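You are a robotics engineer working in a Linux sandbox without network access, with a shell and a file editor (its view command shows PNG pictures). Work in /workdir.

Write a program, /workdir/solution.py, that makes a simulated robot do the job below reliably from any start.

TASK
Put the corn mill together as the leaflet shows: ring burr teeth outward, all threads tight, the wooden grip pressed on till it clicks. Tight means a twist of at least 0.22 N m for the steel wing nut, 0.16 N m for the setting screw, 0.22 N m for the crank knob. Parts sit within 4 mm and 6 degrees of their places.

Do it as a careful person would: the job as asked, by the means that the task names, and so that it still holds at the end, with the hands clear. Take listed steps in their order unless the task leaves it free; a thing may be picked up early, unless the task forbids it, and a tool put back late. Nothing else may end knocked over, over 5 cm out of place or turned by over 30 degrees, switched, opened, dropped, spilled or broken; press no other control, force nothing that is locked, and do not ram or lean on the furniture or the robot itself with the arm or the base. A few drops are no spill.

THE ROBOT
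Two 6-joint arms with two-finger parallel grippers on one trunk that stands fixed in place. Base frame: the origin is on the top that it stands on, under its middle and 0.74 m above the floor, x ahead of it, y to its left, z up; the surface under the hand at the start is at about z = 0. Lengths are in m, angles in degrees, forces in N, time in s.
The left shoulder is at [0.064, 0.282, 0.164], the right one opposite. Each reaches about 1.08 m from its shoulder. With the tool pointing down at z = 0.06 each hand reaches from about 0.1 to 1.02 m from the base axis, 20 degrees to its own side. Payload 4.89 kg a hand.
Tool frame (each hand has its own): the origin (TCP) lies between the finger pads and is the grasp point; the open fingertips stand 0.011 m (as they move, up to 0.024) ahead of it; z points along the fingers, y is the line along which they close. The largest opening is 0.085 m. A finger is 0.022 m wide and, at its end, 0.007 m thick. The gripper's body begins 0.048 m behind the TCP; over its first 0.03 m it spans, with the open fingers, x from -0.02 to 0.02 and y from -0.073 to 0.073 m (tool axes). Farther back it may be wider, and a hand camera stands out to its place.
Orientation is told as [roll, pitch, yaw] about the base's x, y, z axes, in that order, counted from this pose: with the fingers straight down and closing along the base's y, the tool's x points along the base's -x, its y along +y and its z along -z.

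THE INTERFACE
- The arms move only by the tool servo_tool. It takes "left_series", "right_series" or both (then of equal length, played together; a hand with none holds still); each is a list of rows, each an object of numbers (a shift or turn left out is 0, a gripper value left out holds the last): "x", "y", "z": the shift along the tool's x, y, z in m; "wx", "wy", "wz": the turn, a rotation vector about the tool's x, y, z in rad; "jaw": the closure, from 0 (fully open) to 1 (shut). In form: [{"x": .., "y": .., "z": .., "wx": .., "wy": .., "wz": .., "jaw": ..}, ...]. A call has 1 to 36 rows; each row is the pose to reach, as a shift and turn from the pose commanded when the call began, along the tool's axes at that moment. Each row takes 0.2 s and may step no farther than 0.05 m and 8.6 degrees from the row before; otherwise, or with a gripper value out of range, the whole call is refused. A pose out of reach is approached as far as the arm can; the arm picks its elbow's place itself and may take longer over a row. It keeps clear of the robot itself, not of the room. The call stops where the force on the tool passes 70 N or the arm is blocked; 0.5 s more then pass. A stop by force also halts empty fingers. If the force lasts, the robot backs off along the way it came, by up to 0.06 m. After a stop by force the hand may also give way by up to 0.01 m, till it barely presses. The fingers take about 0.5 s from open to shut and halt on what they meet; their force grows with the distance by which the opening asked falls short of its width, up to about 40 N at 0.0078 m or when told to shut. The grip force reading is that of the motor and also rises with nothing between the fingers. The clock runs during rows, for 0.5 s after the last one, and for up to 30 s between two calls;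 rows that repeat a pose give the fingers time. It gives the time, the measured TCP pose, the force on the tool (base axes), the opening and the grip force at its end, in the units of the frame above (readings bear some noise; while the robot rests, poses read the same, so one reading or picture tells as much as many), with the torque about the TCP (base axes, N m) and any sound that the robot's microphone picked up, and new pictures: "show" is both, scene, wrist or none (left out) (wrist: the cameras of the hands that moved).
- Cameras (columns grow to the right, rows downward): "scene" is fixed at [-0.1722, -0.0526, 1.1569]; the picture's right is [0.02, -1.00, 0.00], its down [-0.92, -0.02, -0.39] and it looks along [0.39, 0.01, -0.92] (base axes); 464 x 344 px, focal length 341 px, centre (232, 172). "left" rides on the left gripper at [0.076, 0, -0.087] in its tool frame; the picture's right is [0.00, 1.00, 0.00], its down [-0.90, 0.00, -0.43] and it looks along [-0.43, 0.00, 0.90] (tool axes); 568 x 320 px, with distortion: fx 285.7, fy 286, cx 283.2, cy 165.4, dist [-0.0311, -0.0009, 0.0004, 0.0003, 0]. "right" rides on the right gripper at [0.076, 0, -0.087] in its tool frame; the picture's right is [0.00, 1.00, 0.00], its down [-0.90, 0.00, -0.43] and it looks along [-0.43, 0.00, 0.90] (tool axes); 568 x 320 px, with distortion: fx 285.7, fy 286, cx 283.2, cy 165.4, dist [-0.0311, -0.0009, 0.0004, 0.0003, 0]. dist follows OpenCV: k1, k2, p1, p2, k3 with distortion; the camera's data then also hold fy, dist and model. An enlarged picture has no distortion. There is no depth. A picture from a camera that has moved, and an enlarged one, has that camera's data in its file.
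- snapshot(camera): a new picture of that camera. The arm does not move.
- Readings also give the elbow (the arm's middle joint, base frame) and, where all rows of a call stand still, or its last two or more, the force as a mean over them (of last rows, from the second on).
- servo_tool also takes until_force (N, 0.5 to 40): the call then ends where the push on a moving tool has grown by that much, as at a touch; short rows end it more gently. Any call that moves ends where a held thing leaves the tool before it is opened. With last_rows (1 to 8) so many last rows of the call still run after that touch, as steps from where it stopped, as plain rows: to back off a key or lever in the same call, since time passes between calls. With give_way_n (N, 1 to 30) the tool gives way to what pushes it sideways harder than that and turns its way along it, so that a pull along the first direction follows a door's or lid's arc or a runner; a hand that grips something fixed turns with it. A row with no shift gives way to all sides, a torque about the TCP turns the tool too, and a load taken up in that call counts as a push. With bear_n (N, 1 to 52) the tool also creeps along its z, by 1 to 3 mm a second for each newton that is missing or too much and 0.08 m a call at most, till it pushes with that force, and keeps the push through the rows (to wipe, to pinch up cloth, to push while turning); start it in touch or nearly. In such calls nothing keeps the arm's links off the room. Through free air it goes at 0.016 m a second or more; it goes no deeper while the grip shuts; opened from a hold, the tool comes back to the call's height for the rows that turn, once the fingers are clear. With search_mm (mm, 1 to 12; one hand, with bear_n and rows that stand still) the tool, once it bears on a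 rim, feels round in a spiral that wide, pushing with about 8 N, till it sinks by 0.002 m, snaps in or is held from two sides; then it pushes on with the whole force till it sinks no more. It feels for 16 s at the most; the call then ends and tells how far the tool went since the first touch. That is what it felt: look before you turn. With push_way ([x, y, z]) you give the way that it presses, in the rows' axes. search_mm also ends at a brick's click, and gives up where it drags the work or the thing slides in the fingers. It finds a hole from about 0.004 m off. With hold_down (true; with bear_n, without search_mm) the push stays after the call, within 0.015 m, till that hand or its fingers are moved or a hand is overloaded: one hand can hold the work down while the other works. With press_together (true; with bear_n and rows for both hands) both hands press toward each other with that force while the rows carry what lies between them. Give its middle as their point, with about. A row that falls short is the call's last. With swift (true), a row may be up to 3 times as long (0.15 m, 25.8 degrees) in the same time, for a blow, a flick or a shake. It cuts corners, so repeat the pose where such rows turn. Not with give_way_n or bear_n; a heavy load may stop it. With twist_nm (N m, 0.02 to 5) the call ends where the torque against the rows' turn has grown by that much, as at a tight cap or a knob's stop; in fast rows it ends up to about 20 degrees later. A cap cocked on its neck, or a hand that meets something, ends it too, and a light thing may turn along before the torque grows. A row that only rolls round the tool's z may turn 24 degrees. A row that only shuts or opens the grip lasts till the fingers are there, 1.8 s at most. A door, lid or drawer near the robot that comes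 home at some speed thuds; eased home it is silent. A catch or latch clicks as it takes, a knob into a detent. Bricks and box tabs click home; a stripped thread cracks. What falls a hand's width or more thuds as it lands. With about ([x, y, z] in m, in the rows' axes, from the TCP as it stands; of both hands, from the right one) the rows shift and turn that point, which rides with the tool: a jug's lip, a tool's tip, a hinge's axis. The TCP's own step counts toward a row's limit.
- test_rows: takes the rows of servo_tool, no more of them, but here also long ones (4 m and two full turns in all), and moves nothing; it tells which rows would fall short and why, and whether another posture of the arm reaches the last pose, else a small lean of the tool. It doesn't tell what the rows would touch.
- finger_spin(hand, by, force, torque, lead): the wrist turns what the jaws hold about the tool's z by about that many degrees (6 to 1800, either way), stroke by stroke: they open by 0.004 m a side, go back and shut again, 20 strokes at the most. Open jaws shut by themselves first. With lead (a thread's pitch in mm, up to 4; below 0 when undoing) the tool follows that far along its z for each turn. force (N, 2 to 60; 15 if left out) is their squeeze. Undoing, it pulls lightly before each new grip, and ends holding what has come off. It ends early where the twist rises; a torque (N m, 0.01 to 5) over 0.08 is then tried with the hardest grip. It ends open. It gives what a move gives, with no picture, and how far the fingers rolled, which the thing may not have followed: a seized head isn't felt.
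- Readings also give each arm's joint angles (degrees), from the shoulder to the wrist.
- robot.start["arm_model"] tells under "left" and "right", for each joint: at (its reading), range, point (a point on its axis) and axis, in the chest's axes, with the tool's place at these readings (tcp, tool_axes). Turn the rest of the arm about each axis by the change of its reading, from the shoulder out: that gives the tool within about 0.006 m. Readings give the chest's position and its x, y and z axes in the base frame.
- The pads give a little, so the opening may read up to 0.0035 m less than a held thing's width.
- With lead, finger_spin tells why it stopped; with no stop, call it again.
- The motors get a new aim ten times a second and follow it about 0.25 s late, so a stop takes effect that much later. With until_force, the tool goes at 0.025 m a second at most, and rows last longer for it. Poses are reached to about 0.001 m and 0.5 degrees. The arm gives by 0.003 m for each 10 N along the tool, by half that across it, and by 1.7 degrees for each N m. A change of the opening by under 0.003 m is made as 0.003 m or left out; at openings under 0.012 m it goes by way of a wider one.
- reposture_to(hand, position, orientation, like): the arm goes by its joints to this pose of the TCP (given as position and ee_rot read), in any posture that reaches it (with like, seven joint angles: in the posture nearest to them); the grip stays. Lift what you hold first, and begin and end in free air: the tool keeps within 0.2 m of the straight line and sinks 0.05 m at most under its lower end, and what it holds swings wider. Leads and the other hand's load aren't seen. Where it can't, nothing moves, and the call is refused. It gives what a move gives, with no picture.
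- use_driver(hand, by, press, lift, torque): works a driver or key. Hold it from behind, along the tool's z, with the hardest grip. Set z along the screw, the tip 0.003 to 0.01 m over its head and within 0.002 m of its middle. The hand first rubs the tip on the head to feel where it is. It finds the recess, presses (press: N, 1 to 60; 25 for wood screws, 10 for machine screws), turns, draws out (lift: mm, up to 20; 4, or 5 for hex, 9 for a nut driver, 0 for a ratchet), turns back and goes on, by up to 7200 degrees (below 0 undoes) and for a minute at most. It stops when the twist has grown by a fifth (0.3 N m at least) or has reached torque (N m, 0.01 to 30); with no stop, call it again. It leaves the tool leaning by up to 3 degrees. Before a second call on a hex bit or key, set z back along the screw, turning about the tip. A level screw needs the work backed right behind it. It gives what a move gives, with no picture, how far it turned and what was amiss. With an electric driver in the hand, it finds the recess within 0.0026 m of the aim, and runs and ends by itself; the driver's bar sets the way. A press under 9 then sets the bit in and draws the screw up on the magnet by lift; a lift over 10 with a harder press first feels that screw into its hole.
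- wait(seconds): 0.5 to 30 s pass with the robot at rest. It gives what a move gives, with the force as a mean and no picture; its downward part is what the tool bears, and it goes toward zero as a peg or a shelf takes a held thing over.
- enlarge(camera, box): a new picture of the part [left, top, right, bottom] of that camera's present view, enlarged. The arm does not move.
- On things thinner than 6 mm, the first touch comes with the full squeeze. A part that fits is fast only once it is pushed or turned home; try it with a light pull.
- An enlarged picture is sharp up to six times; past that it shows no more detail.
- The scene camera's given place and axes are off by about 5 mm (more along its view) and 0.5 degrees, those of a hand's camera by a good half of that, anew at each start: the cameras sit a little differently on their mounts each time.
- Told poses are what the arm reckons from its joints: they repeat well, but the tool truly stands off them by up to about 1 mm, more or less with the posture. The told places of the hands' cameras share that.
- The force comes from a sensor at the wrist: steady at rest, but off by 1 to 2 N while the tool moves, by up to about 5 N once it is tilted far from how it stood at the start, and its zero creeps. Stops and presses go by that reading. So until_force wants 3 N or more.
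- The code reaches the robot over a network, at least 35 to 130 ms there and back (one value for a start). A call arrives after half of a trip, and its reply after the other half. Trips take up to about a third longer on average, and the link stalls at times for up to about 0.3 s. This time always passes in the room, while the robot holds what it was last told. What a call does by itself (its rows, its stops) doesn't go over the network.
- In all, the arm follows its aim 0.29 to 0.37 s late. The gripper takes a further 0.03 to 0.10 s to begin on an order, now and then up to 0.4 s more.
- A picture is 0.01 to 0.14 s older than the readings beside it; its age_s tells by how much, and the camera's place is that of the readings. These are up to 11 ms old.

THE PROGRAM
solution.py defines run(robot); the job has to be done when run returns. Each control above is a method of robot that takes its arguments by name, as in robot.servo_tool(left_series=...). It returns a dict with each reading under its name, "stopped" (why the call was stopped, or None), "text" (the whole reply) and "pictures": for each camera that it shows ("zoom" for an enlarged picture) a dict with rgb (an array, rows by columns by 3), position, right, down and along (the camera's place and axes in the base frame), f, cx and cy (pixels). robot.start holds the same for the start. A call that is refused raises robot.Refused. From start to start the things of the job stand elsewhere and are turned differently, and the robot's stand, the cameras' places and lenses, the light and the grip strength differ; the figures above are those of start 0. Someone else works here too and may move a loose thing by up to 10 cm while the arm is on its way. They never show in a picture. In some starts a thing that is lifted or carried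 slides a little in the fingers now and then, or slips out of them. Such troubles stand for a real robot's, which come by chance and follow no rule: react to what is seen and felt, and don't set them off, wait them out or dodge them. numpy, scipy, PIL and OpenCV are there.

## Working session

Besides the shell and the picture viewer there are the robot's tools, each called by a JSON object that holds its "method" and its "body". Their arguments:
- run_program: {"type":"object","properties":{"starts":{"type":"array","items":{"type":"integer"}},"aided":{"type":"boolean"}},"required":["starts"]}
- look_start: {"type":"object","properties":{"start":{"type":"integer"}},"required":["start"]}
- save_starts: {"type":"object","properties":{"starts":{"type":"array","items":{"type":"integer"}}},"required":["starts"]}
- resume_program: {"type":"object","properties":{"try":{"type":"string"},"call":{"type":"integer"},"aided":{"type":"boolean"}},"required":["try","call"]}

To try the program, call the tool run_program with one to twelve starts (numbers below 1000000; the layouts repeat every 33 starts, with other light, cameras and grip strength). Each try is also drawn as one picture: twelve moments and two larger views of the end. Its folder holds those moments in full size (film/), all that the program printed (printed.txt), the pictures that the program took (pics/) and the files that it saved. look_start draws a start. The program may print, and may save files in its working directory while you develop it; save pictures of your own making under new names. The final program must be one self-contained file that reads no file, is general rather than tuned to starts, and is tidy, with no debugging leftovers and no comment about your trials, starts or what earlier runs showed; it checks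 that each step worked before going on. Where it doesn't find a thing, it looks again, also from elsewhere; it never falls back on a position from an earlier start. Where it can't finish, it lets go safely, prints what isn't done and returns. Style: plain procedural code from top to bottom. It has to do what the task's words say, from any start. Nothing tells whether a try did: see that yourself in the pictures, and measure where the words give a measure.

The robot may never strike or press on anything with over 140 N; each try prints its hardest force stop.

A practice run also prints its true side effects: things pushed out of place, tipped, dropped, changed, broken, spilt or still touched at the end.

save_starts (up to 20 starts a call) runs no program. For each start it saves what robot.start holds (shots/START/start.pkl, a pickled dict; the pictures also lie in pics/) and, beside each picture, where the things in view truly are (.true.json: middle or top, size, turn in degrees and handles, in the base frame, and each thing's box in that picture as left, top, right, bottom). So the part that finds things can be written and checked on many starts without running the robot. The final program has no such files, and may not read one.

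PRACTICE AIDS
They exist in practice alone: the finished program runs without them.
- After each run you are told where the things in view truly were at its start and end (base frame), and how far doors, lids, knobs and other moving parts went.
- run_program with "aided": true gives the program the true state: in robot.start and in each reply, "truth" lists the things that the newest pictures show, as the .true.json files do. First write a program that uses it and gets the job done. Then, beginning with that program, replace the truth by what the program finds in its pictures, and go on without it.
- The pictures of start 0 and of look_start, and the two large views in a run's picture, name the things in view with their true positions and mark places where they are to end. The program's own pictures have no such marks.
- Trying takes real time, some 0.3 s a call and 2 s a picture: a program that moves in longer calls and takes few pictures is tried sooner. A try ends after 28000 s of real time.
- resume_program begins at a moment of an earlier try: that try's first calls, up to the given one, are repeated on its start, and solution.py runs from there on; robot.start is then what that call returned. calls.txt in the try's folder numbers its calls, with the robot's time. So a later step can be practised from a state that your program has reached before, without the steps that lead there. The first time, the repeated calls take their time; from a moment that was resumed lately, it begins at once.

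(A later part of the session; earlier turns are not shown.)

{"method": "run_program", "body": {"starts": [25,28,29,30,53,55,56,58,61,62,63,64], "aided": true}}

```text
start 25: the program ran to its end; ended at 1832 s after 826 calls; force stops 1, the hardest at 70 N; side effects: none; picture: runs/042_start25/film.png
truly, at the start (base frame, m): ring burr middle [0.537, -0.025, 0.005], turned 41.0 degrees; mill auger middle [0.465, -0.33, 0.02], turned 15.0 degrees; hub burr middle [0.224, -0.426, 0.015], turned -10.0 degrees; mill yoke middle [0.231, -0.266, 0.01], turned -87.0 degrees; corn mill crank middle [0.212, 0.316, 0.03], turned 4.0 degrees; corn hopper middle [0.478, 0.164, 0.045], turned 169.0 degrees; steel wing nut middle [0.217, -0.03, 0.009], turned 75.0 degrees; steel wing nut middle [0.116, -0.021, 0.009], turned 107.0 degrees; setting screw middle [0.321, -0.548, 0.009], turned 73.0 degrees; crank knob middle [0.184, 0.098, 0.01], turned -116.0 degrees; crank grip middle [0.541, 0.353, 0.015], turned 94.0 degrees; leaflet middle [0.651, -0.4, 0.133], turned -94.0 degrees; screw block middle [0.348, -0.467, 0.018], turned -94.0 degrees
truly, at the end (base frame, m): ring burr middle [0.352, -0.091, 0.134], turned 176.0 degrees; mill auger middle [0.356, -0.026, 0.134], turned 177.0 degrees; hub burr middle [0.35, -0.113, 0.134], turned 176.0 degrees; mill yoke middle [0.349, -0.145, 0.134], turned 13.0 degrees; corn mill crank middle [0.363, 0.068, 0.087], turned 176.0 degrees; corn hopper middle [0.355, -0.029, 0.214], turned -90.0 degrees; steel wing nut middle [0.286, -0.149, 0.135], turned -4.0 degrees; steel wing nut middle [0.41, -0.157, 0.135], turned 176.0 degrees; setting screw middle [0.348, -0.151, 0.134], turned -4.0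 degrees; crank knob middle [0.364, 0.062, 0.132], turned -4.0 degrees; crank grip middle [0.365, 0.087, 0.039], turned -3.0 degrees

start 28: the program ran to its end; ended at 1704 s after 760 calls; force stops 0; side effects: none; picture: runs/042_start28/film.png
truly, at the start (base frame, m): ring burr middle [0.108, -0.28, 0.005], turned -43.0 degrees; mill auger middle [0.493, -0.381, 0.02], turned 10.0 degrees; hub burr middle [0.252, -0.488, 0.015], turned -151.0 degrees; mill yoke middle [0.336, -0.323, 0.01], turned 34.0 degrees; corn mill crank middle [0.352, 0.038, 0.03], turned -68.0 degrees; corn hopper middle [0.494, -0.01, 0.045], turned 176.0 degrees; setting screw middle [0.233, -0.624, 0.009], turned -21.0 degrees; crank knob middle [0.502, -0.123, 0.01], turned -167.0 degrees; crank grip middle [0.414, 0.187, 0.015], turned 103.0 degrees
truly, at the end (base frame, m): ring burr middle [0.332, -0.176, 0.134], turned 4.0 degrees; mill auger middle [0.328, -0.111, 0.134], turned 3.0 degrees; hub burr middle [0.334, -0.198, 0.134], turned 3.0 degrees; mill yoke middle [0.335, -0.231, 0.134], turned -66.0 degrees; corn mill crank middle [0.321, -0.004, 0.086], turned 2.0 degrees; corn hopper middle [0.75, 0.271, 0.039], turned 81.0 degrees; setting screw middle [0.336, -0.237, 0.134], turned 4.0 degrees; crank knob middle [0.502, -0.123, 0.01], turned -167.0 degrees; crank grip middle [0.414, 0.187, 0.015], turned 103.0 degrees

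start 29: the program ran to its end; ended at 2011 s after 956 calls; force stops 0; side effects: none; picture: runs/042_start29/film.png
truly, at the start (base frame, m): ring burr middle [0.311, -0.155, 0.005], turned -18.0 degrees; mill auger middle [0.426, -0.303, 0.02], turned -5.0 degrees; hub burr middle [0.114, -0.103, 0.015], turned -41.0 degrees; mill yoke middle [0.332, -0.321, 0.01], turned -24.0 degrees; corn mill crank middle [0.189, 0.37, 0.03], turned 175.0 degrees; corn hopper middle [0.342, 0.119, 0.045], turned 91.0 degrees; steel wing nut middle [0.469, -0.034, 0.009], turned -155.0 degrees; setting screw middle [0.354, -0.574, 0.009], turned 54.0 degrees; crank knob middle [0.483, -0.112, 0.01], turned -101.0 degrees; crank grip middle [0.251, 0.276, 0.015], turned -103.0 degrees; leaflet middle [0.64, -0.32, 0.133], turned -93.0 degrees; screw block middle [0.336, -0.46, 0.018], turned -88.0 degrees
truly, at the end (base frame, m): ring burr middle [0.306, -0.085, 0.134], turned -178.0 degrees; mill auger middle [0.304, -0.02, 0.134], turned -178.0 degrees; hub burr middle [0.306, -0.107, 0.134], turned -178.0 degrees; mill yoke middle [0.309, -0.14, 0.134], turned -79.0 degrees; corn mill crank middle [0.303, 0.074, 0.087], turned -178.0 degrees; corn hopper middle [0.304, -0.023, 0.214], turned 139.0 degrees; steel wing nut middle [0.37, -0.145, 0.135], turned -178.0 degrees; setting screw middle [0.309, -0.145, 0.134], turned 2.0 degrees; crank knob middle [0.305, 0.068, 0.133], turned 2.0 degrees; crank grip middle [0.304, 0.094, 0.039], turned 2.0 degrees

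start 30: the program ran to its end; ended at 1813 s after 793 calls; force stops 2, the hardest at 106 N; side effects: none; picture: runs/042_start30/film.png
truly, at the start (base frame, m): ring burr middle [0.145, -0.076, 0.005], turned -51.0 degrees; mill auger middle [0.453, -0.211, 0.02], turned 15.0 degrees; hub burr middle [0.171, -0.284, 0.015], turned -87.0 degrees; mill yoke middle [0.279, -0.125, 0.01], turned -9.0 degrees; corn mill crank middle [0.583, 0.069, 0.03], turned -137.0 degrees; corn hopper middle [0.474, 0.355, 0.045], turned -16.0 degrees; setting screw middle [0.27, -0.321, 0.009], turned -6.0 degrees; crank knob middle [0.216, 0.191, 0.01], turned 63.0 degrees; crank grip middle [0.206, 0.253, 0.015], turned 6.0 degrees; leaflet middle [0.633, -0.229, 0.133], turned -97.0 degrees
truly, at the end (base frame, m): ring burr middle [0.354, 0.026, 0.134], turned 177.0 degrees; mill auger middle [0.358, 0.091, 0.134], turned 177.0 degrees; hub burr middle [0.353, 0.004, 0.134], turned -3.0 degrees; mill yoke middle [0.352, -0.028, 0.134], turned 73.0 degrees; corn mill crank middle [0.365, 0.185, 0.087], turned 177.0 degrees; corn hopper middle [0.358, 0.088, 0.214], turned 116.0 degrees; setting screw middle [0.352, -0.034, 0.134], turned -3.0 degrees; crank knob middle [0.362, 0.179, 0.131], turned 177.0 degrees; crank grip middle [0.368, 0.204, 0.039], turned -3.0 degrees

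start 53: the program ran to its end; ended at 2054 s after 930 calls; force stops 0; side effects: none; picture: runs/042_start53/film.png
truly, at the start (base frame, m): ring burr middle [0.194, 0.09, 0.005], turned 141.0 degrees; mill auger middle [0.409, -0.244, 0.02], turned 0.0 degrees; hub burr middle [0.148, -0.123, 0.015], turned 135.0 degrees; mill yoke middle [0.268, -0.113, 0.01], turned 173.0 degrees; corn mill crank middle [0.124, 0.271, 0.03], turned 37.0 degrees; corn hopper middle [0.511, 0.212, 0.045], turned 109.0 degrees; steel wing nut middle [0.472, -0.027, 0.009], turned -126.0 degrees; setting screw middle [0.494, -0.212, 0.009], turned 166.0 degrees; crank knob middle [0.503, -0.091, 0.01], turned 39.0 degrees; crank grip middle [0.377, 0.205, 0.015], turned 80.0 degrees; leaflet middle [0.682, -0.204, 0.133], turned -88.0 degrees
truly, at the end (base frame, m): ring burr middle [0.362, -0.008, 0.134], turned 174.0 degrees; mill auger middle [0.368, 0.057, 0.134], turned 174.0 degrees; hub burr middle [0.359, -0.03, 0.134], turned -6.0 degrees; mill yoke middle [0.357, -0.063, 0.134], turned 172.0 degrees; corn mill crank middle [0.379, 0.15, 0.087], turned 174.0 degrees; corn hopper middle [0.369, 0.053, 0.214], turned -120.0 degrees; steel wing nut middle [0.294, -0.064, 0.135], turned -6.0 degrees; setting screw middle [0.356, -0.069, 0.134], turned -6.0 degrees; crank knob middle [0.377, 0.144, 0.138], turned 174.0 degrees; crank grip middle [0.382, 0.169, 0.039], turned -6.0 degrees

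start 55: the program ran to its end; ended at 2090 s after 971 calls; force stops 0; side effects: none; picture: runs/042_start55/film.png
truly, at the start (base frame, m): ring burr middle [0.541, -0.024, 0.005], turned -177.0 degrees; mill auger middle [0.48, -0.286, 0.02], turned 15.0 degrees; hub burr middle [0.249, -0.447, 0.015], turned 8.0 degrees; mill yoke middle [0.438, -0.131, 0.01], turned 107.0 degrees; corn mill crank middle [0.346, 0.205, 0.03], turned -9.0 degrees; corn hopper middle [0.395, 0.412, 0.045], turned 3.0 degrees; steel wing nut middle [0.243, -0.242, 0.009], turned 7.0 degrees; steel wing nut middle [0.489, 0.053, 0.009], turned -28.0 degrees; setting screw middle [0.319, -0.27, 0.009], turned -30.0 degrees; crank knob middle [0.551, 0.14, 0.01], turned -121.0 degrees; crank grip middle [0.242, 0.39, 0.015], turned 49.0 degrees; leaflet middle [0.658, -0.325, 0.133], turned -85.0 degrees; screw block middle [0.374, -0.434, 0.018], turned -89.0 degrees
truly, at the end (base frame, m): ring burr middle [0.35, -0.059, 0.134], turned -179.0 degrees; mill auger middle [0.349, 0.006, 0.134], turned -179.0 degrees; hub burr middle [0.35, -0.081, 0.134], turned -179.0 degrees; mill yoke middle [0.351, -0.114, 0.134], turned 94.0 degrees; corn mill crank middle [0.35, 0.1, 0.087], turned -179.0 degrees; corn hopper middle [0.349, 0.003, 0.214], turned 80.0 degrees; steel wing nut middle [0.413, -0.121, 0.135], turned 1.0 degrees; setting screw middle [0.351, -0.12, 0.134], turned 1.0 degrees; crank knob middle [0.346, 0.094, 0.136], turned -179.0 degrees

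start 56: the program ran to its end; ended at 1889 s after 843 calls; force stops 0; side effects: none; picture: runs/042_start56/film.png
truly, at the start (base frame, m): ring burr middle [0.196, -0.174, 0.005], turned 24.0 degrees; mill auger middle [0.391, -0.334, 0.02], turned 4.0 degrees; hub burr middle [0.186, -0.37, 0.015], turned -5.0 degrees; mill yoke middle [0.552, -0.612, 0.01], turned -132.0 degrees; corn mill crank middle [0.306, 0.062, 0.03], turned -94.0 degrees; corn hopper middle [0.512, 0.207, 0.045], turned 151.0 degrees; steel wing nut middle [0.427, 0.027, 0.009], turned 28.0 degrees; steel wing nut middle [0.2, 0.073, 0.009], turned -56.0 degrees; setting screw middle [0.562, -0.382, 0.009], turned 11.0 degrees; crank knob middle [0.541, -0.115, 0.01], turned -56.0 degrees; crank grip middle [0.188, 0.25, 0.015], turned -40.0 degrees; leaflet middle [0.712, -0.278, 0.133], turned -82.0 degrees
truly, at the end (base frame, m): ring burr middle [0.358, -0.136, 0.134], turned 2.0 degrees; mill auger middle [0.355, -0.07, 0.134], turned 2.0 degrees; hub burr middle [0.358, -0.158, 0.134], turned 2.0 degrees; mill yoke middle [0.361, -0.19, 0.134], turned -60.0 degrees; corn mill crank middle [0.351, 0.023, 0.088], turned -155.0 degrees; corn hopper middle [0.356, -0.074, 0.214], turned -177.0 degrees; steel wing nut middle [0.422, -0.195, 0.135], turned 2.0 degrees; steel wing nut middle [0.299, -0.2, 0.135], turned 2.0 degrees; setting screw middle [0.361, -0.196, 0.134], turned 2.0 degrees; crank knob middle [0.352, 0.017, 0.138], turned 2.0 degrees; crank grip middle [0.35, 0.043, 0.039], turned -174.0 degrees

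start 58: the program ran to its end; ended at 1962 s after 919 calls; force stops 0; side effects: none; picture: runs/042_start58/film.png
truly, at the start (base frame, m): ring burr middle [0.537, -0.025, 0.005], turned 41.0 degrees; mill auger middle [0.465, -0.33, 0.02], turned 15.0 degrees; hub burr middle [0.224, -0.426, 0.015], turned -10.0 degrees; mill yoke middle [0.231, -0.266, 0.01], turned -87.0 degrees; corn mill crank middle [0.212, 0.316, 0.03], turned 4.0 degrees; corn hopper middle [0.478, 0.164, 0.045], turned 169.0 degrees; setting screw middle [0.321, -0.548, 0.009], turned 73.0 degrees; crank knob middle [0.184, 0.098, 0.01], turned -116.0 degrees; crank grip middle [0.541, 0.353, 0.015], turned 94.0 degrees; leaflet middle [0.651, -0.4, 0.133], turned -94.0 degrees
truly, at the end (base frame, m): ring burr middle [0.352, -0.091, 0.134], turned 176.0 degrees; mill auger middle [0.356, -0.026, 0.134], turned 176.0 degrees; hub burr middle [0.35, -0.113, 0.134], turned 176.0 degrees; mill yoke middle [0.349, -0.145, 0.134], turned -8.0 degrees; corn mill crank middle [0.363, 0.068, 0.087], turned 176.0 degrees; corn hopper middle [0.356, -0.029, 0.214], turned 164.0 degrees; steel wing nut middle [0.41, -0.157, 0.135], turned 176.0 degrees; setting screw middle [0.348, -0.151, 0.134], turned -4.0 degrees; crank knob middle [0.365, 0.061, 0.133], turned -4.0 degrees; crank grip middle [0.365, 0.087, 0.039], turned 176.0 degrees

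start 61: the program ran to its end; ended at 4156 s after 1439 calls; force stops 0; side effects: none; picture: runs/042_start61/film.png
truly, at the start (base frame, m): ring burr middle [0.108, -0.28, 0.005], turned -43.0 degrees; mill auger middle [0.493, -0.381, 0.02], turned 10.0 degrees; mill yoke middle [0.336, -0.323, 0.01], turned 34.0 degrees; corn mill crank middle [0.352, 0.038, 0.03], turned -68.0 degrees; corn hopper middle [0.494, -0.01, 0.045], turned 176.0 degrees; steel wing nut middle [0.159, -0.122, 0.009], turned -79.0 degrees; crank knob middle [0.502, -0.123, 0.01], turned -167.0 degrees; crank grip middle [0.414, 0.187, 0.015], turned 103.0 degrees; screw block middle [0.376, -0.549, 0.018], turned -86.0 degrees
truly, at the end (base frame, m): ring burr middle [0.332, -0.176, 0.134], turned -176.0 degrees; mill auger middle [0.328, -0.111, 0.134], turned 3.0 degrees; hub burr middle [0.334, -0.198, 0.134], turned -178.0 degrees; mill yoke middle [0.336, -0.231, 0.134], turned -67.0 degrees; corn mill crank middle [0.319, -0.016, 0.088], turned 7.0 degrees; corn hopper middle [0.562, 0.222, 0.045], turned -94.0 degrees; setting screw middle [0.337, -0.237, 0.134], turned 4.0 degrees; crank knob middle [0.502, -0.123, 0.01], turned -167.0 degrees; crank grip middle [0.414, 0.187, 0.015], turned 103.0 degrees

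start 62: the program ran to its end; ended at 1969 s after 949 calls; force stops 0; side effects: none; picture: runs/042_start62/film.png
truly, at the start (base frame, m): ring burr middle [0.311, -0.155, 0.005], turned -18.0 degrees; mill auger middle [0.425, -0.303, 0.02], turned -5.0 degrees; hub burr middle [0.114, -0.103, 0.015], turned -41.0 degrees; mill yoke middle [0.332, -0.322, 0.01], turned -24.0 degrees; corn mill crank middle [0.189, 0.37, 0.03], turned 175.0 degrees; corn hopper middle [0.342, 0.119, 0.045], turned 91.0 degrees; steel wing nut middle [0.469, -0.035, 0.009], turned -155.0 degrees; setting screw middle [0.354, -0.574, 0.009], turned 54.0 degrees; crank knob middle [0.483, -0.112, 0.01], turned -101.0 degrees; crank grip middle [0.251, 0.276, 0.015], turned -103.0 degrees; leaflet middle [0.64, -0.32, 0.133], turned -93.0 degrees
truly, at the end (base frame, m): ring burr middle [0.306, -0.085, 0.134], turned 2.0 degrees; mill auger middle [0.304, -0.02, 0.134], turned -178.0 degrees; hub burr middle [0.306, -0.107, 0.134], turned -178.0 degrees; mill yoke middle [0.308, -0.14, 0.134], turned 89.0 degrees; corn mill crank middle [0.303, 0.074, 0.087], turned -178.0 degrees; corn hopper middle [0.304, -0.023, 0.214], turned 153.0 degrees; steel wing nut middle [0.246, -0.149, 0.135], turned 2.0 degrees; steel wing nut middle [0.37, -0.146, 0.135], turned 2.0 degrees; setting screw middle [0.308, -0.146, 0.134], turned 2.0 degrees; crank knob middle [0.304, 0.068, 0.132], turned 2.0 degrees; crank grip middle [0.304, 0.094, 0.039], turned 2.0 degrees

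start 63: the program ran to its end; ended at 2420 s after 1109 calls; force stops 6, the hardest at 116 N; side effects: none; picture: runs/042_start63/film.png
truly, at the start (base frame, m): ring burr middle [0.145, -0.076, 0.005], turned -51.0 degrees; mill auger middle [0.453, -0.211, 0.02], turned 15.0 degrees; hub burr middle [0.171, -0.284, 0.015], turned -87.0 degrees; mill yoke middle [0.279, -0.125, 0.01], turned -9.0 degrees; corn mill crank middle [0.583, 0.069, 0.03], turned -137.0 degrees; corn hopper middle [0.474, 0.355, 0.045], turned -16.0 degrees; steel wing nut middle [0.225, -0.183, 0.009], turned -87.0 degrees; setting screw middle [0.27, -0.321, 0.009], turned -6.0 degrees; crank knob middle [0.216, 0.191, 0.01], turned 63.0 degrees; crank grip middle [0.206, 0.253, 0.015], turned 6.0 degrees; leaflet middle [0.633, -0.229, 0.133], turned -97.0 degrees; screw block middle [0.353, -0.35, 0.018], turned -93.0 degrees
truly, at the end (base frame, m): ring burr middle [0.354, 0.026, 0.134], turned 177.0 degrees; mill auger middle [0.358, 0.091, 0.134], turned 177.0 degrees; hub burr middle [0.353, 0.004, 0.134], turned -3.0 degrees; mill yoke middle [0.352, -0.028, 0.134], turned -95.0 degrees; corn mill crank middle [0.365, 0.185, 0.087], turned 177.0 degrees; corn hopper middle [0.357, 0.088, 0.214], turned 11.0 degrees; setting screw middle [0.351, -0.034, 0.134], turned -3.0 degrees; crank knob middle [0.365, 0.179, 0.132], turned -3.0 degrees; crank grip middle [0.367, 0.204, 0.039], turned -3.0 degrees

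start 64: the program ran to its end; ended at 2319 s after 1094 calls; force stops 0; side effects: none; picture: runs/042_start64/film.png
truly, at the start (base frame, m): ring burr middle [0.215, -0.353, 0.005], turned 24.0 degrees; mill auger middle [0.444, -0.179, 0.02], turned -7.0 degrees; hub burr middle [0.152, -0.064, 0.015], turned 172.0 degrees; mill yoke middle [0.298, -0.188, 0.01], turned 8.0 degrees; corn mill crank middle [0.496, 0.188, 0.03], turned 33.0 degrees; corn hopper middle [0.455, 0.028, 0.045], turned 91.0 degrees; steel wing nut middle [0.273, 0.264, 0.009], turned -154.0 degrees; setting screw middle [0.168, -0.174, 0.009], turned -100.0 degrees; crank knob middle [0.359, 0.279, 0.01], turned -23.0 degrees; crank grip middle [0.281, 0.51, 0.015], turned -140.0 degrees; leaflet middle [0.659, -0.258, 0.133], turned -89.0 degrees
truly, at the end (base frame, m): ring burr middle [0.321, 0.008, 0.134], turned 4.0 degrees; mill auger middle [0.317, 0.073, 0.134], turned -177.0 degrees; hub burr middle [0.322, -0.014, 0.134], turned 3.0 degrees; mill yoke middle [0.325, -0.046, 0.134], turned 48.0 degrees; corn mill crank middle [0.314, 0.167, 0.087], turned -177.0 degrees; corn hopper middle [0.318, 0.07, 0.214], turned -46.0 degrees; steel wing nut middle [0.263, -0.058, 0.135], turned -177.0 degrees; setting screw middle [0.325, -0.052, 0.134], turned 3.0 degrees; crank knob middle [0.312, 0.161, 0.131], turned 3.0 degrees; crank grip middle [0.314, 0.187, 0.039], turned 3.0 degrees
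```

```bash
cd /workdir; for d in runs/042_start*; do echo "== $d $(grep -c DONE $d/log.txt)"; grep -E "TROUBLE|CRASH|force|push out|blocked|crack|leant" $d/log.txt | grep -v "until_force': 25\|until_force': 40" | cut -c1-260; done
```

```text
== runs/042_start25 11
[57 138s] TROUBLE the ring has slipped out of the fingers wall 162 cpu 24 MB 326 robot 138
[159 354s]   call 159 servo_tool {'until_force': 6} ["right hand out of reach, approached as far as the arm can: row 6 (row 6: the arm would meet the robot's body; short by 0.005 m and 0.0 degrees)"]
[236 511s]   call 236 servo_tool {} ['stopped in row 7 (right hand): the force on the tool passed its limit at 70 N (the readings are from after the stop); the commanded pose is now the measured one']
[236 513s] TROUBLE stopped in row 7 (right hand): the force on the tool passed its limit at 70 N (the readings are from after the stop); the commanded pose is now the measured one wall 474 cpu 46 MB 326 robot 513
[262 566s]   call 262 servo_tool {'until_force': 7} ['stopped in row 10 (right hand): the held thing left the tool; the commanded pose is now the measured one']
[262 570s] TROUBLE the nut 1 has slipped out of the fingers wall 528 cpu 51 MB 326 robot 570
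== runs/042_start28 7
[425 944s]   call 425 servo_tool {} ['force 30 [[-0.5, -1.2, -0.6], [9.5, -18.7, -21.1]] [[0.332, -0.2158, 0.2615], [0.2841, -0.2662, 0.1311]] [0.0851, 0.0068]']
[426 945s]   call 426 wait {'seconds': 0.5} ['force 30 [[-0.2, -1.2, -0.5], [9.1, -19.0, -20.9]] [[0.332, -0.2157, 0.2615], [0.284, -0.2662, 0.1311]] [0.0851, 0.0068]']
[427 946s]   call 427 wait {'seconds': 0.5} ['force 30 [[-0.8, -1.4, -0.5], [9.0, -19.3, -21.0]] [[0.332, -0.2157, 0.2615], [0.284, -0.2662, 0.1311]] [0.0851, 0.0068]']
[428 948s]   call 428 wait {'seconds': 0.5} ['force 30 [[-0.3, -1.1, -0.8], [9.3, -19.2, -20.8]] [[0.332, -0.2158, 0.2615], [0.284, -0.2662, 0.1311]] [0.0851, 0.0068]']
[429 949s]   call 429 servo_tool {} ['force 29 [[-0.2, -1.1, -0.9], [6.7, -18.1, -21.4]] [[0.3321, -0.2158, 0.2615], [0.2839, -0.2662, 0.1309]] [0.0851, 0.0072]']
[430 950s]   call 430 wait {'seconds': 0.5} ['force 29 [[-0.6, -1.2, -0.6], [6.8, -18.1, -22.0]] [[0.3321, -0.2158, 0.2615], [0.2839, -0.2662, 0.1309]] [0.0851, 0.0072]']
[431 950s]   call 431 wait {'seconds': 0.5} ['force 29 [[-0.6, -1.4, -0.9], [6.7, -18.4, -21.7]] [[0.3321, -0.2158, 0.2615], [0.2839, -0.2663, 0.1309]] [0.0851, 0.0072]']
[432 952s]   call 432 wait {'seconds': 0.5} ['force 29 [[-0.3, -0.9, -0.6], [6.7, -18.3, -21.8]] [[0.3321, -0.2158, 0.2615], [0.2839, -0.2663, 0.1309]] [0.0851, 0.0072]']
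[433 953s]   call 433 servo_tool {} ['force 29 [[-0.1, -1.4, -0.8], [6.1, -18.2, -22.3]] [[0.3321, -0.2158, 0.2615], [0.2837, -0.2663, 0.1307]] [0.0851, 0.0072]']
[434 954s]   call 434 wait {'seconds': 0.5} ['force 29 [[-0.4, -1.1, -0.5], [6.0, -18.3, -22.2]] [[0.332, -0.2158, 0.2615], [0.2837, -0.2664, 0.1307]] [0.0851, 0.0072]']
[435 955s]   call 435 wait {'seconds': 0.5} ['force 30 [[-0.5, -1.2, -0.4], [6.3, -18.4, -22.2]] [[0.332, -0.2158, 0.2615], [0.2836, -0.2664, 0.1307]] [0.0851, 0.0072]']
[436 956s]   call 436 wait {'seconds': 0.5} ['force 29 [[-0.2, -1.3, -0.5], [5.9, -18.5, -22.2]] [[0.332, -0.2158, 0.2615], [0.2836, -0.2664, 0.1306]] [0.0851, 0.0072]']
[437 957s]   call 437 servo_tool {} ['force 29 [[-0.5, -1.4, -0.7], [6.4, -17.8, -22.4]] [[0.332, -0.2158, 0.2615], [0.2835, -0.2664, 0.1305]] [0.0851, 0.0072]']
[438 958s]   call 438 wait {'seconds': 0.5} ['force 29 [[-0.4, -1.2, -0.4], [6.3, -18.1, -22.4]] [[0.3321, -0.2158, 0.2615], [0.2835, -0.2664, 0.1305]] [0.0851, 0.0072]']
[439 959s]   call 439 wait {'seconds': 0.5} ['force 29 [[-0.5, -1.2, -0.6], [6.3, -17.9, -22.4]] [[0.3321, -0.2158, 0.2615], [0.2835, -0.2664, 0.1305]] [0.0851, 0.0068]']
[440 960s]   call 440 wait {'seconds': 0.5} ['force 29 [[-0.3, -1.4, -0.4], [6.1, -17.8, -22.3]] [[0.3321, -0.2158, 0.2615], [0.2835, -0.2664, 0.1305]] [0.0851, 0.0068]']
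[584 1271s]   call 584 servo_tool {'until_force': 20} ['the left forearm leant on something, up to 14 N']
[586 1276s]   call 586 servo_tool {'until_force': 10} ['heard: thud']
[593 1305s] TROUBLE the crank does not sit in its place wall 1349 cpu 113 MB 326 robot 1305
[707 1544s] TROUBLE the crank does not sit in its place wall 1640 cpu 157 MB 326 robot 1544
[715 1553s] TROUBLE the crank does not sit in its place wall 1672 cpu 172 MB 326 robot 1553
[721 1553s] TROUBLE the crank does not sit in its place wall 1701 cpu 188 MB 326 robot 1553
[727 1553s] TROUBLE the crank does not sit in its place wall 1730 cpu 205 MB 326 robot 1553
[733 1553s] TROUBLE the crank does not sit in its place wall 1763 cpu 223 MB 326 robot 1553
[739 1553s] TROUBLE the crank does not sit in its place wall 1795 cpu 240 MB 326 robot 1553
[745 1553s] TROUBLE the crank does not sit in its place wall 1827 cpu 258 MB 326 robot 1553
[751 1553s] TROUBLE the crank does not sit in its place wall 1858 cpu 275 MB 326 robot 1553
[757 1553s] TROUBLE the crank does not sit in its place wall 1892 cpu 293 MB 326 robot 1553
[757 1553s] TROUBLE the crank could not be fitted wall 1892 cpu 293 MB 326 robot 1553
== runs/042_start29 11
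[57 126s]   call 57 servo_tool {'until_force': 20} ['stopped in row 6 (right hand): the held thing left the tool; the commanded pose is now the measured one']
[57 127s] TROUBLE the ring has slipped out of the fingers wall 167 cpu 24 MB 323 robot 127
[369 765s] TROUBLE the right arm falls short of its goal wall 761 cpu 63 MB 323 robot 765
== runs/042_start30 11
[351 779s]   call 351 servo_tool {'twist_nm': 0.33} ['force 39 [[-0.7, -0.3, 1.9], [-7.1, 4.4, 38.4]] [[0.2035, -0.0361, 0.2448], [0.2874, -0.0513, 0.135]] [0.0852, 0.0137]']
[366 827s]   call 366 servo_tool {'twist_nm': 0.33} ['force 44 [[1.1, -0.1, 1.8], [9.9, -11.6, -41.4]] [[0.2037, -0.0361, 0.2448], [0.2875, -0.0513, 0.1358]] [0.0852, 0.0149]']
[368 836s]   call 368 servo_tool {} ['force 42 [[-0.5, -0.4, 1.6], [-7.0, 3.0, 41.0]] [[0.2035, -0.0361, 0.2448], [0.2825, -0.053, 0.1347]] [0.0852, 0.0132]']
[369 837s]   call 369 servo_tool {'twist_nm': 0.33} ['stopped in row 2 (right hand): the force on the tool passed its limit at 88 N (the readings are from after the stop); the commanded pose is now the measured one']
[370 838s]   call 370 servo_tool {} ['stopped in row 1 (right hand): the force on the tool passed its limit at 106 N (the readings are from after the stop); the commanded pose is now the measured one']
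[371 839s]   call 371 wait {'seconds': 0.5} ['force 45 [[1.6, -0.3, 1.0], [2.6, 5.6, -44.5]] [[0.2038, -0.0361, 0.2446], [0.2822, -0.0545, 0.1354]] [0.0852, 0.0127]']
[371 840s] TROUBLE the fingers are jammed on the thread wall 806 cpu 54 MB 323 robot 840
== runs/042_start53 11
== runs/042_start55 11
[102 243s] TROUBLE the ring has slipped out of the fingers wall 259 cpu 33 MB 326 robot 243
[846 1831s] TROUBLE the left arm falls short of its goal wall 2122 cpu 115 MB 326 robot 1831
[861 1874s] TROUBLE the left arm falls short of its goal wall 2160 cpu 121 MB 326 robot 1874
[868 1886s]   call 868 servo_tool {'until_force': 10} ["left hand out of reach, approached as far as the arm can: row 3 (row 3: the arm would meet the robot's body; short by 0.007 m and 0.0 degrees)"]
[868 1888s] TROUBLE the left hand has met something wall 2172 cpu 124 MB 326 robot 1888
== runs/042_start56 11
== runs/042_start58 11
[143 336s] TROUBLE the hub has slipped out of the fingers wall 358 cpu 36 MB 328 robot 336
== runs/042_start61 7
[566 1271s]   call 566 servo_tool {'until_force': 20} ['the left forearm leant on something, up to 16 N']
[575 1302s] TROUBLE the crank does not sit in its place wall 1315 cpu 111 MB 322 robot 1302
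[673 1618s] TROUBLE the crank is nowhere to be seen wall 1656 cpu 222 MB 329 robot 1618
[751 1899s] TROUBLE the crank is nowhere to be seen wall 1968 cpu 342 MB 329 robot 1899
[848 2217s] TROUBLE the crank is nowhere to be seen wall 2295 cpu 456 MB 333 robot 2217
[931 2500s] TROUBLE the crank is nowhere to be seen wall 2587 cpu 568 MB 333 robot 2500
[1026 2801s] TROUBLE the crank is nowhere to be seen wall 2864 cpu 680 MB 333 robot 2801
[1103 3068s] TROUBLE the crank is nowhere to be seen wall 3115 cpu 787 MB 333 robot 3068
[1195 3373s] TROUBLE the crank is nowhere to be seen wall 3399 cpu 892 MB 333 robot 3373
[1282 3658s] TROUBLE the crank is nowhere to be seen wall 3680 cpu 992 MB 333 robot 3658
[1438 4148s] TROUBLE the crank is nowhere to be seen wall 4142 cpu 1162 MB 334 robot 4148
[1438 4148s] TROUBLE the crank could not be fitted wall 4142 cpu 1162 MB 334 robot 4148
== runs/042_start62 11
[339 737s] TROUBLE the right arm falls short of its goal wall 715 cpu 65 MB 324 robot 737
[442 980s]   call 442 wait {'seconds': 0.5} ['force 28 [[1.1, -0.1, 0.4], [-7.2, -27.4, -0.9]] [[0.3033, -0.1219, 0.26], [0.2511, -0.1739, 0.1335]] [0.0852, 0.0064]']
[443 980s]   call 443 wait {'seconds': 0.5} ['force 28 [[1.1, 0.0, 0.3], [-7.6, -27.0, -1.2]] [[0.3033, -0.1219, 0.26], [0.2511, -0.1739, 0.1335]] [0.0852, 0.0064]']
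[446 983s]   call 446 wait {'seconds': 0.5} ['force 28 [[1.1, -0.1, 0.5], [-7.9, -26.9, -0.8]] [[0.3033, -0.1219, 0.26], [0.2511, -0.1739, 0.1336]] [0.0852, 0.0064]']
[447 984s]   call 447 wait {'seconds': 0.5} ['force 28 [[1.0, -0.4, 0.5], [-7.7, -27.3, -0.9]] [[0.3033, -0.122, 0.26], [0.2511, -0.1739, 0.1336]] [0.0852, 0.0064]']
[448 986s]   call 448 wait {'seconds': 0.5} ['force 28 [[1.3, 0.0, 0.5], [-7.8, -27.1, -1.0]] [[0.3033, -0.1219, 0.26], [0.2511, -0.1739, 0.1336]] [0.0852, 0.0064]']
== runs/042_start63 11
[193 419s] TROUBLE the yoke has slipped out of the fingers wall 437 cpu 42 MB 323 robot 419
[216 458s]   call 216 servo_tool {'until_force': 20} ['stopped in row 7 (right hand): the held thing left the tool; the commanded pose is now the measured one']
[216 460s] TROUBLE the yoke has slipped out of the fingers wall 469 cpu 46 MB 323 robot 460
[287 591s]   call 287 servo_tool {'until_force': 20} ['stopped in row 10 (right hand): the held thing left the tool; the commanded pose is now the measured one']
[287 593s] TROUBLE the yoke has slipped out of the fingers wall 571 cpu 59 MB 323 robot 593
[313 643s] TROUBLE the yoke has slipped out of the fingers wall 611 cpu 65 MB 323 robot 643
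[371 759s] TROUBLE the nut 1 has slipped out of the fingers wall 710 cpu 76 MB 323 robot 759
[603 1283s]   call 603 servo_tool {} ['force 56 [[2.8, -0.2, -1.6], [16.5, -9.8, -52.9]] [[0.3727, -0.0347, 0.2505], [0.2864, -0.0509, 0.1353]] [0.0852, 0.0139]']
[604 1285s]   call 604 servo_tool {'twist_nm': 0.33} ['stopped in row 1 (right hand): the force on the tool passed its limit at 95 N (the readings are from after the stop); the commanded pose is now the measured one', 'force 54 [[1.6, 0.3, -1.1], [-16.9, -2.8,
[605 1285s]   call 605 servo_tool {} ['stopped in row 1 (right hand): the force on the tool passed its limit at 100 N (the readings are from after the stop); the commanded pose is now the measured one']
[606 1286s]   call 606 wait {'seconds': 0.5} ['stopped (right hand): the force on the tool passed its limit at 77 N (the readings are from after the stop); the commanded pose is now the measured one']
[610 1290s]   call 610 wait {'seconds': 0.5} ['stopped (right hand): the force on the tool passed its limit at 116 N (the readings are from after the stop); the commanded pose is now the measured one', 'force 46 [[1.0, 0.6, -0.6], [-14.3, -6.3, 43.4]] [[0.3725
[610 1291s] TROUBLE the fingers are jammed on the thread wall 1221 cpu 118 MB 323 robot 1291
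[633 1340s]   call 633 servo_tool {} ['force 34 [[3.0, 0.1, -2.5], [9.6, -0.5, -32.2]] [[0.3734, -0.0363, 0.2502], [0.2873, -0.0511, 0.1355]] [0.0852, 0.0148]']
[634 1341s]   call 634 servo_tool {'twist_nm': 0.33} ['stopped in row 1 (right hand): the force on the tool passed its limit at 89 N (the readings are from after the stop); the commanded pose is now the measured one']
[825 1745s] TROUBLE the hopper has slipped out of the fingers wall 1714 cpu 138 MB 323 robot 1745
[839 1772s]   call 839 servo_tool {} ['stopped in row 9 (left hand): the force on the tool passed its limit at 86 N (the readings are from after the stop); the commanded pose is now the measured one']
[839 1774s] TROUBLE stopped in row 9 (left hand): the force on the tool passed its limit at 86 N (the readings are from after the stop); the commanded pose is now the measured one wall 1742 cpu 140 MB 323 robot 1774
== runs/042_start64 11
[58 132s] TROUBLE the hopper has slipped out of the fingers wall 171 cpu 23 MB 328 robot 132
[228 480s] TROUBLE the nut 1 has slipped out of the fingers wall 487 cpu 50 MB 328 robot 480
[252 533s] TROUBLE the nut 1 has slipped out of the fingers wall 533 cpu 56 MB 328 robot 533
[264 559s] push out nut 1 left [-0.056  0.032  0.   ] [-0.45 -0.45 -0.77]
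[283 605s] push out nut 1 left [-0.032  0.056  0.   ] [ 0.24 -0.24 -0.94]
[320 687s]   call 320 servo_tool {'until_force': 20} ['stopped in row 4 (left hand): the held thing left the tool; the commanded pose is now the measured one']
[320 688s] TROUBLE the nut 1 has slipped out of the fingers wall 658 cpu 73 MB 328 robot 688
[464 1001s]   call 464 servo_tool {'until_force': 7} ['heard: thud', 'stopped in row 7 (right hand): the held thing left the tool; the commanded pose is now the measured one']
[464 1003s] TROUBLE the nut 2 has slipped out of the fingers wall 980 cpu 93 MB 328 robot 1003
[1008 2126s]   call 1008 servo_tool {'until_force': 7} ['heard: snap']
```

```bash
cd /workdir; awk -F'[][ ]' '$2>=555 && $2<=712' runs/042_start28/log.txt | cut -c1-220 | grep -v anchor | head -90
```

```text
[555 1216s] set down hopper [0.5597 0.2398 0.0014] 0.0014 [ 0.7 -0.9 -1.7]
[560 1227s] close crank (-0.26 -0.22 0.02 | 0.04 -0.23 -0.08) 0.92 [ 31.9   4.9   0.  132.3 148.9  81.6 -35.9]
[567 1238s] closed crank left 0.016 0.016 (0.44 -0.28 -0.29 | -0.07 0.37 -0.11) [ 0.1 -0.1 -1. ] tool [ 0.1  -0.24 -0.97]
[576 1259s]    truth crank [  -0.7  -45.4 -219.5] -177.0 89
[576 1259s] load crank (1.71 -1.08 1.10 | 0.00 -0.62 -0.59) 0.85 at (-1.35 1.78 -191.49 | 127.41 126.20 -0.55)
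[582 1266s] see auger (-0.38 0.40 -89.63 | 0.02 -0.14 -1.00) 0.77
[582 1266s]    truth auger [ -1.2   0.  -61.9] -11.0 90
[582 1266s]    truth crank [   0.3  -47.6 -189.3] -176.0 89
[582 1266s] load crank (-0.30 0.94 -0.75 | -0.36 0.10 0.27) 0.85 at (0.75 -0.83 -159.33 | 128.34 125.70 1.17)
[583 1271s] push (-0.30 0.17 -1.73 | -0.43 0.41 -90.37) [-2.8 -1.4  7.3]
[583 1271s] lower 89.3692635369995 [np.float64(-41.70565631726643)]
[584 1271s]   call 584 servo_tool {'until_force': 20} ['the left forearm leant on something, up to 14 N']
[586 1276s]   call 586 servo_tool {'until_force': 10} ['heard: thud']
[588 1278s] see crank (-1.23 0.19 -123.10 | 147.43 101.06 -0.10) 0.21
[588 1278s]    truth crank [-119.6  158.1 -177.2] 58.0 90
[588 1278s] see crank (-1.67 -0.34 -123.85 | 147.57 97.07 1.91) 0.22
[588 1278s]    truth crank [-119.6  158.1 -177.2] 58.0 90
[593 1305s] see crank (0.87 -0.66 -124.67 | 165.31 52.66 0.92) 0.29
[593 1305s]    truth crank [-119.6  158.1 -177.2] 58.0 90
[593 1305s] see crank (5.25 -2.97 -124.03 | -171.83 -49.23 3.30) 0.32
[593 1305s]    truth crank [-119.6  158.1 -177.2] 58.0 90
[593 1305s] TROUBLE the crank does not sit in its place wall 1349 cpu 113 MB 326 robot 1305
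[596 1322s] see crank (0.59 -0.67 -124.73 | 165.38 53.60 1.61) 0.29
[596 1322s]    truth crank [-119.6  158.1 -177.2] 58.0 90
[596 1322s] see crank (3.75 -2.14 -131.84 | -166.22 -46.81 17.63) 0.34
[596 1322s]    truth crank [-119.6  158.1 -177.2] 58.0 90
[599 1345s] candidate crank 0.5 [ 0.1673 -0.0157  0.016 ]
[605 1358s] made out crank 0.52 [0.2145 0.0207 0.0159] up 91 -88 alt (0.31, 90)
[605 1358s]    truth crank [0.164, -0.003, 0.015] 58.0 90
[605 1358s] aside crank right up [ 0.03 -1.   -0.02] to [-0.   -0.57  0.82] 976
[607 1366s] close crank (-0.10 0.07 0.40 | -0.03 -0.03 -0.07) 0.71 [ 58.6  -5.2   0.  136.9 133.2  90.2 -89.1]
[614 1377s] closed crank right 0.0097 0.01 (0.12 0.08 0.23 | -0.15 0.18 0.19) [-0.5 -0.2 -0.1] tool [ 0.02  0.02 -1.  ]
[619 1395s] set down crank [ 0.4994 -0.005   0.0081] -0.0011 [-0.6 -0.6  5.9]
[624 1405s] candidate crank 0.77 [0.5325 0.0285 0.029 ]
[631 1423s] made out crank 0.71 [ 0.4992 -0.0036  0.0001] up 0 54 alt None
[631 1423s]    truth crank [0.533, 0.028, 0.03] -137.0 0
[634 1429s] close crank (0.25 0.22 0.05 | 0.00 0.25 0.10) 0.86 [ 28.5  24.4   0.  100.  124.4  89.9  72. ]
[641 1441s] closed crank left 0.016 0.016 (-0.56 -0.62 -0.16 | -0.14 -0.08 0.20) [ 0.2 -0.5 -0.8] tool [ 0.  0. -1.]
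[650 1461s]    truth crank [ -34.3   31.9 -220. ] 4.0 90
[650 1461s] load crank (0.59 -0.10 0.09 | 0.27 -0.27 -0.35) 0.83 at (0.55 0.27 -190.53 | -167.66 65.11 0.51)
[656 1468s] see auger (-0.78 0.72 -89.59 | -0.03 -0.12 -39.33) 0.64
[656 1468s]    truth auger [ -1.2   0.1 -59.9] 4.0 90
[656 1468s]    truth crank [ -34.3   32.7 -190. ] 3.0 90
[656 1468s] load crank (0.03 -0.14 0.26 | -0.37 -0.02 0.10) 0.84 at (0.54 1.29 -160.22 | 167.17 -65.42 0.23)
[662 1473s] see auger (-1.04 0.66 -89.75 | -0.03 -0.11 -38.28) 0.64
[662 1473s]    truth auger [ -1.2   0.1 -59.9] 4.0 90
[662 1473s]    truth crank [ -37.3   30.7 -189.9] 4.0 90
[662 1473s] load crank (0.25 -0.05 -0.11 | -0.21 -0.00 -0.05) 0.84 at (-0.50 1.06 -160.98 | 169.46 -60.01 -0.74)
[663 1477s] push (0.38 0.05 9.08 | -0.46 -0.63 0.62) [-1.5 -0.6  3.7]
[665 1480s] push (0.14 -0.03 8.70 | -0.24 -0.86 -0.39) [-1.4 -0.4  3.9]
[667 1482s] push (0.49 0.09 8.64 | -0.44 0.31 0.01) [-1.7 -0.6  4.3]
[669 1484s] push (0.05 -0.03 7.74 | -0.37 -0.37 0.02) [-2.  -0.7  3.8]
[671 1487s] push (-0.28 0.23 6.57 | -0.36 -0.62 0.02) [-2.6 -0.6  3.3]
[673 1490s] push (-0.48 0.47 6.53 | -0.40 -0.74 -0.09) [-1.5 -0.9  4.3]
[675 1492s] push (-0.33 0.48 5.02 | -0.07 -0.37 -0.18) [-1.9 -0.5  3.1]
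[677 1495s] push (0.16 0.29 4.43 | -0.47 -0.06 -0.18) [-2.2 -0.8  3.9]
[679 1498s] push (0.24 0.89 4.66 | -0.38 -0.68 0.12) [-1.4 -1.1  4.1]
[681 1500s] push (0.27 1.40 5.33 | -0.28 -0.12 0.32) [-2.6 -2.2  3.6]
[683 1502s] push (0.34 1.83 5.96 | -0.46 -0.62 -0.18) [-0.  -1.2  3. ]
[685 1505s] push (0.06 0.96 5.09 | -0.11 -0.18 0.22) [ 0.5 -0.3  2. ]
[687 1508s] push (0.40 0.56 4.19 | -0.17 -0.37 -0.18) [1.3 1.1 2.7]
[689 1511s] push (0.36 0.44 4.10 | -0.53 -0.56 0.22) [2.7 2.5 5. ]
[691 1513s] push (0.14 0.71 4.08 | -0.43 -0.56 -0.38) [ 0.5 -0.5  3.8]
[693 1516s] push (0.59 1.34 4.05 | -0.30 -0.74 -0.19) [ 0.9 -1.6  5. ]
[695 1519s] push (0.28 1.27 3.93 | -0.38 -0.68 -0.18) [-0.8 -0.3  4.1]
[695 1519s] lower -38.098081953029094 [np.float64(38.098081953029094)]
[700 1529s] see crank (-1.90 -0.24 -137.28 | 177.01 -2.53 -2.47) 0.84
[700 1529s]    truth crank [ -50.4    0.1 -166. ] 52.0 92
[700 1529s] sits crank (-0.75 0.12 11.82 | -2.96 -1.59 1.46) 3.4
[707 1544s] see crank (-3.49 -0.70 -137.61 | 179.23 -3.01 0.44) 0.83
[707 1544s]    truth crank [ -49.4    1.  -167. ] 2.0 90
[707 1544s] sits crank (-2.34 0.59 12.15 | -0.75 0.29 1.74) 0.8
[707 1544s] TROUBLE the crank does not sit in its place wall 1640 cpu 157 MB 326 robot 1544
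[711 1553s] see crank (-3.81 -0.64 -137.38 | 179.16 -2.94 0.46) 0.83
[711 1553s]    truth crank [ -49.4    1.  -167. ] 2.0 90
```

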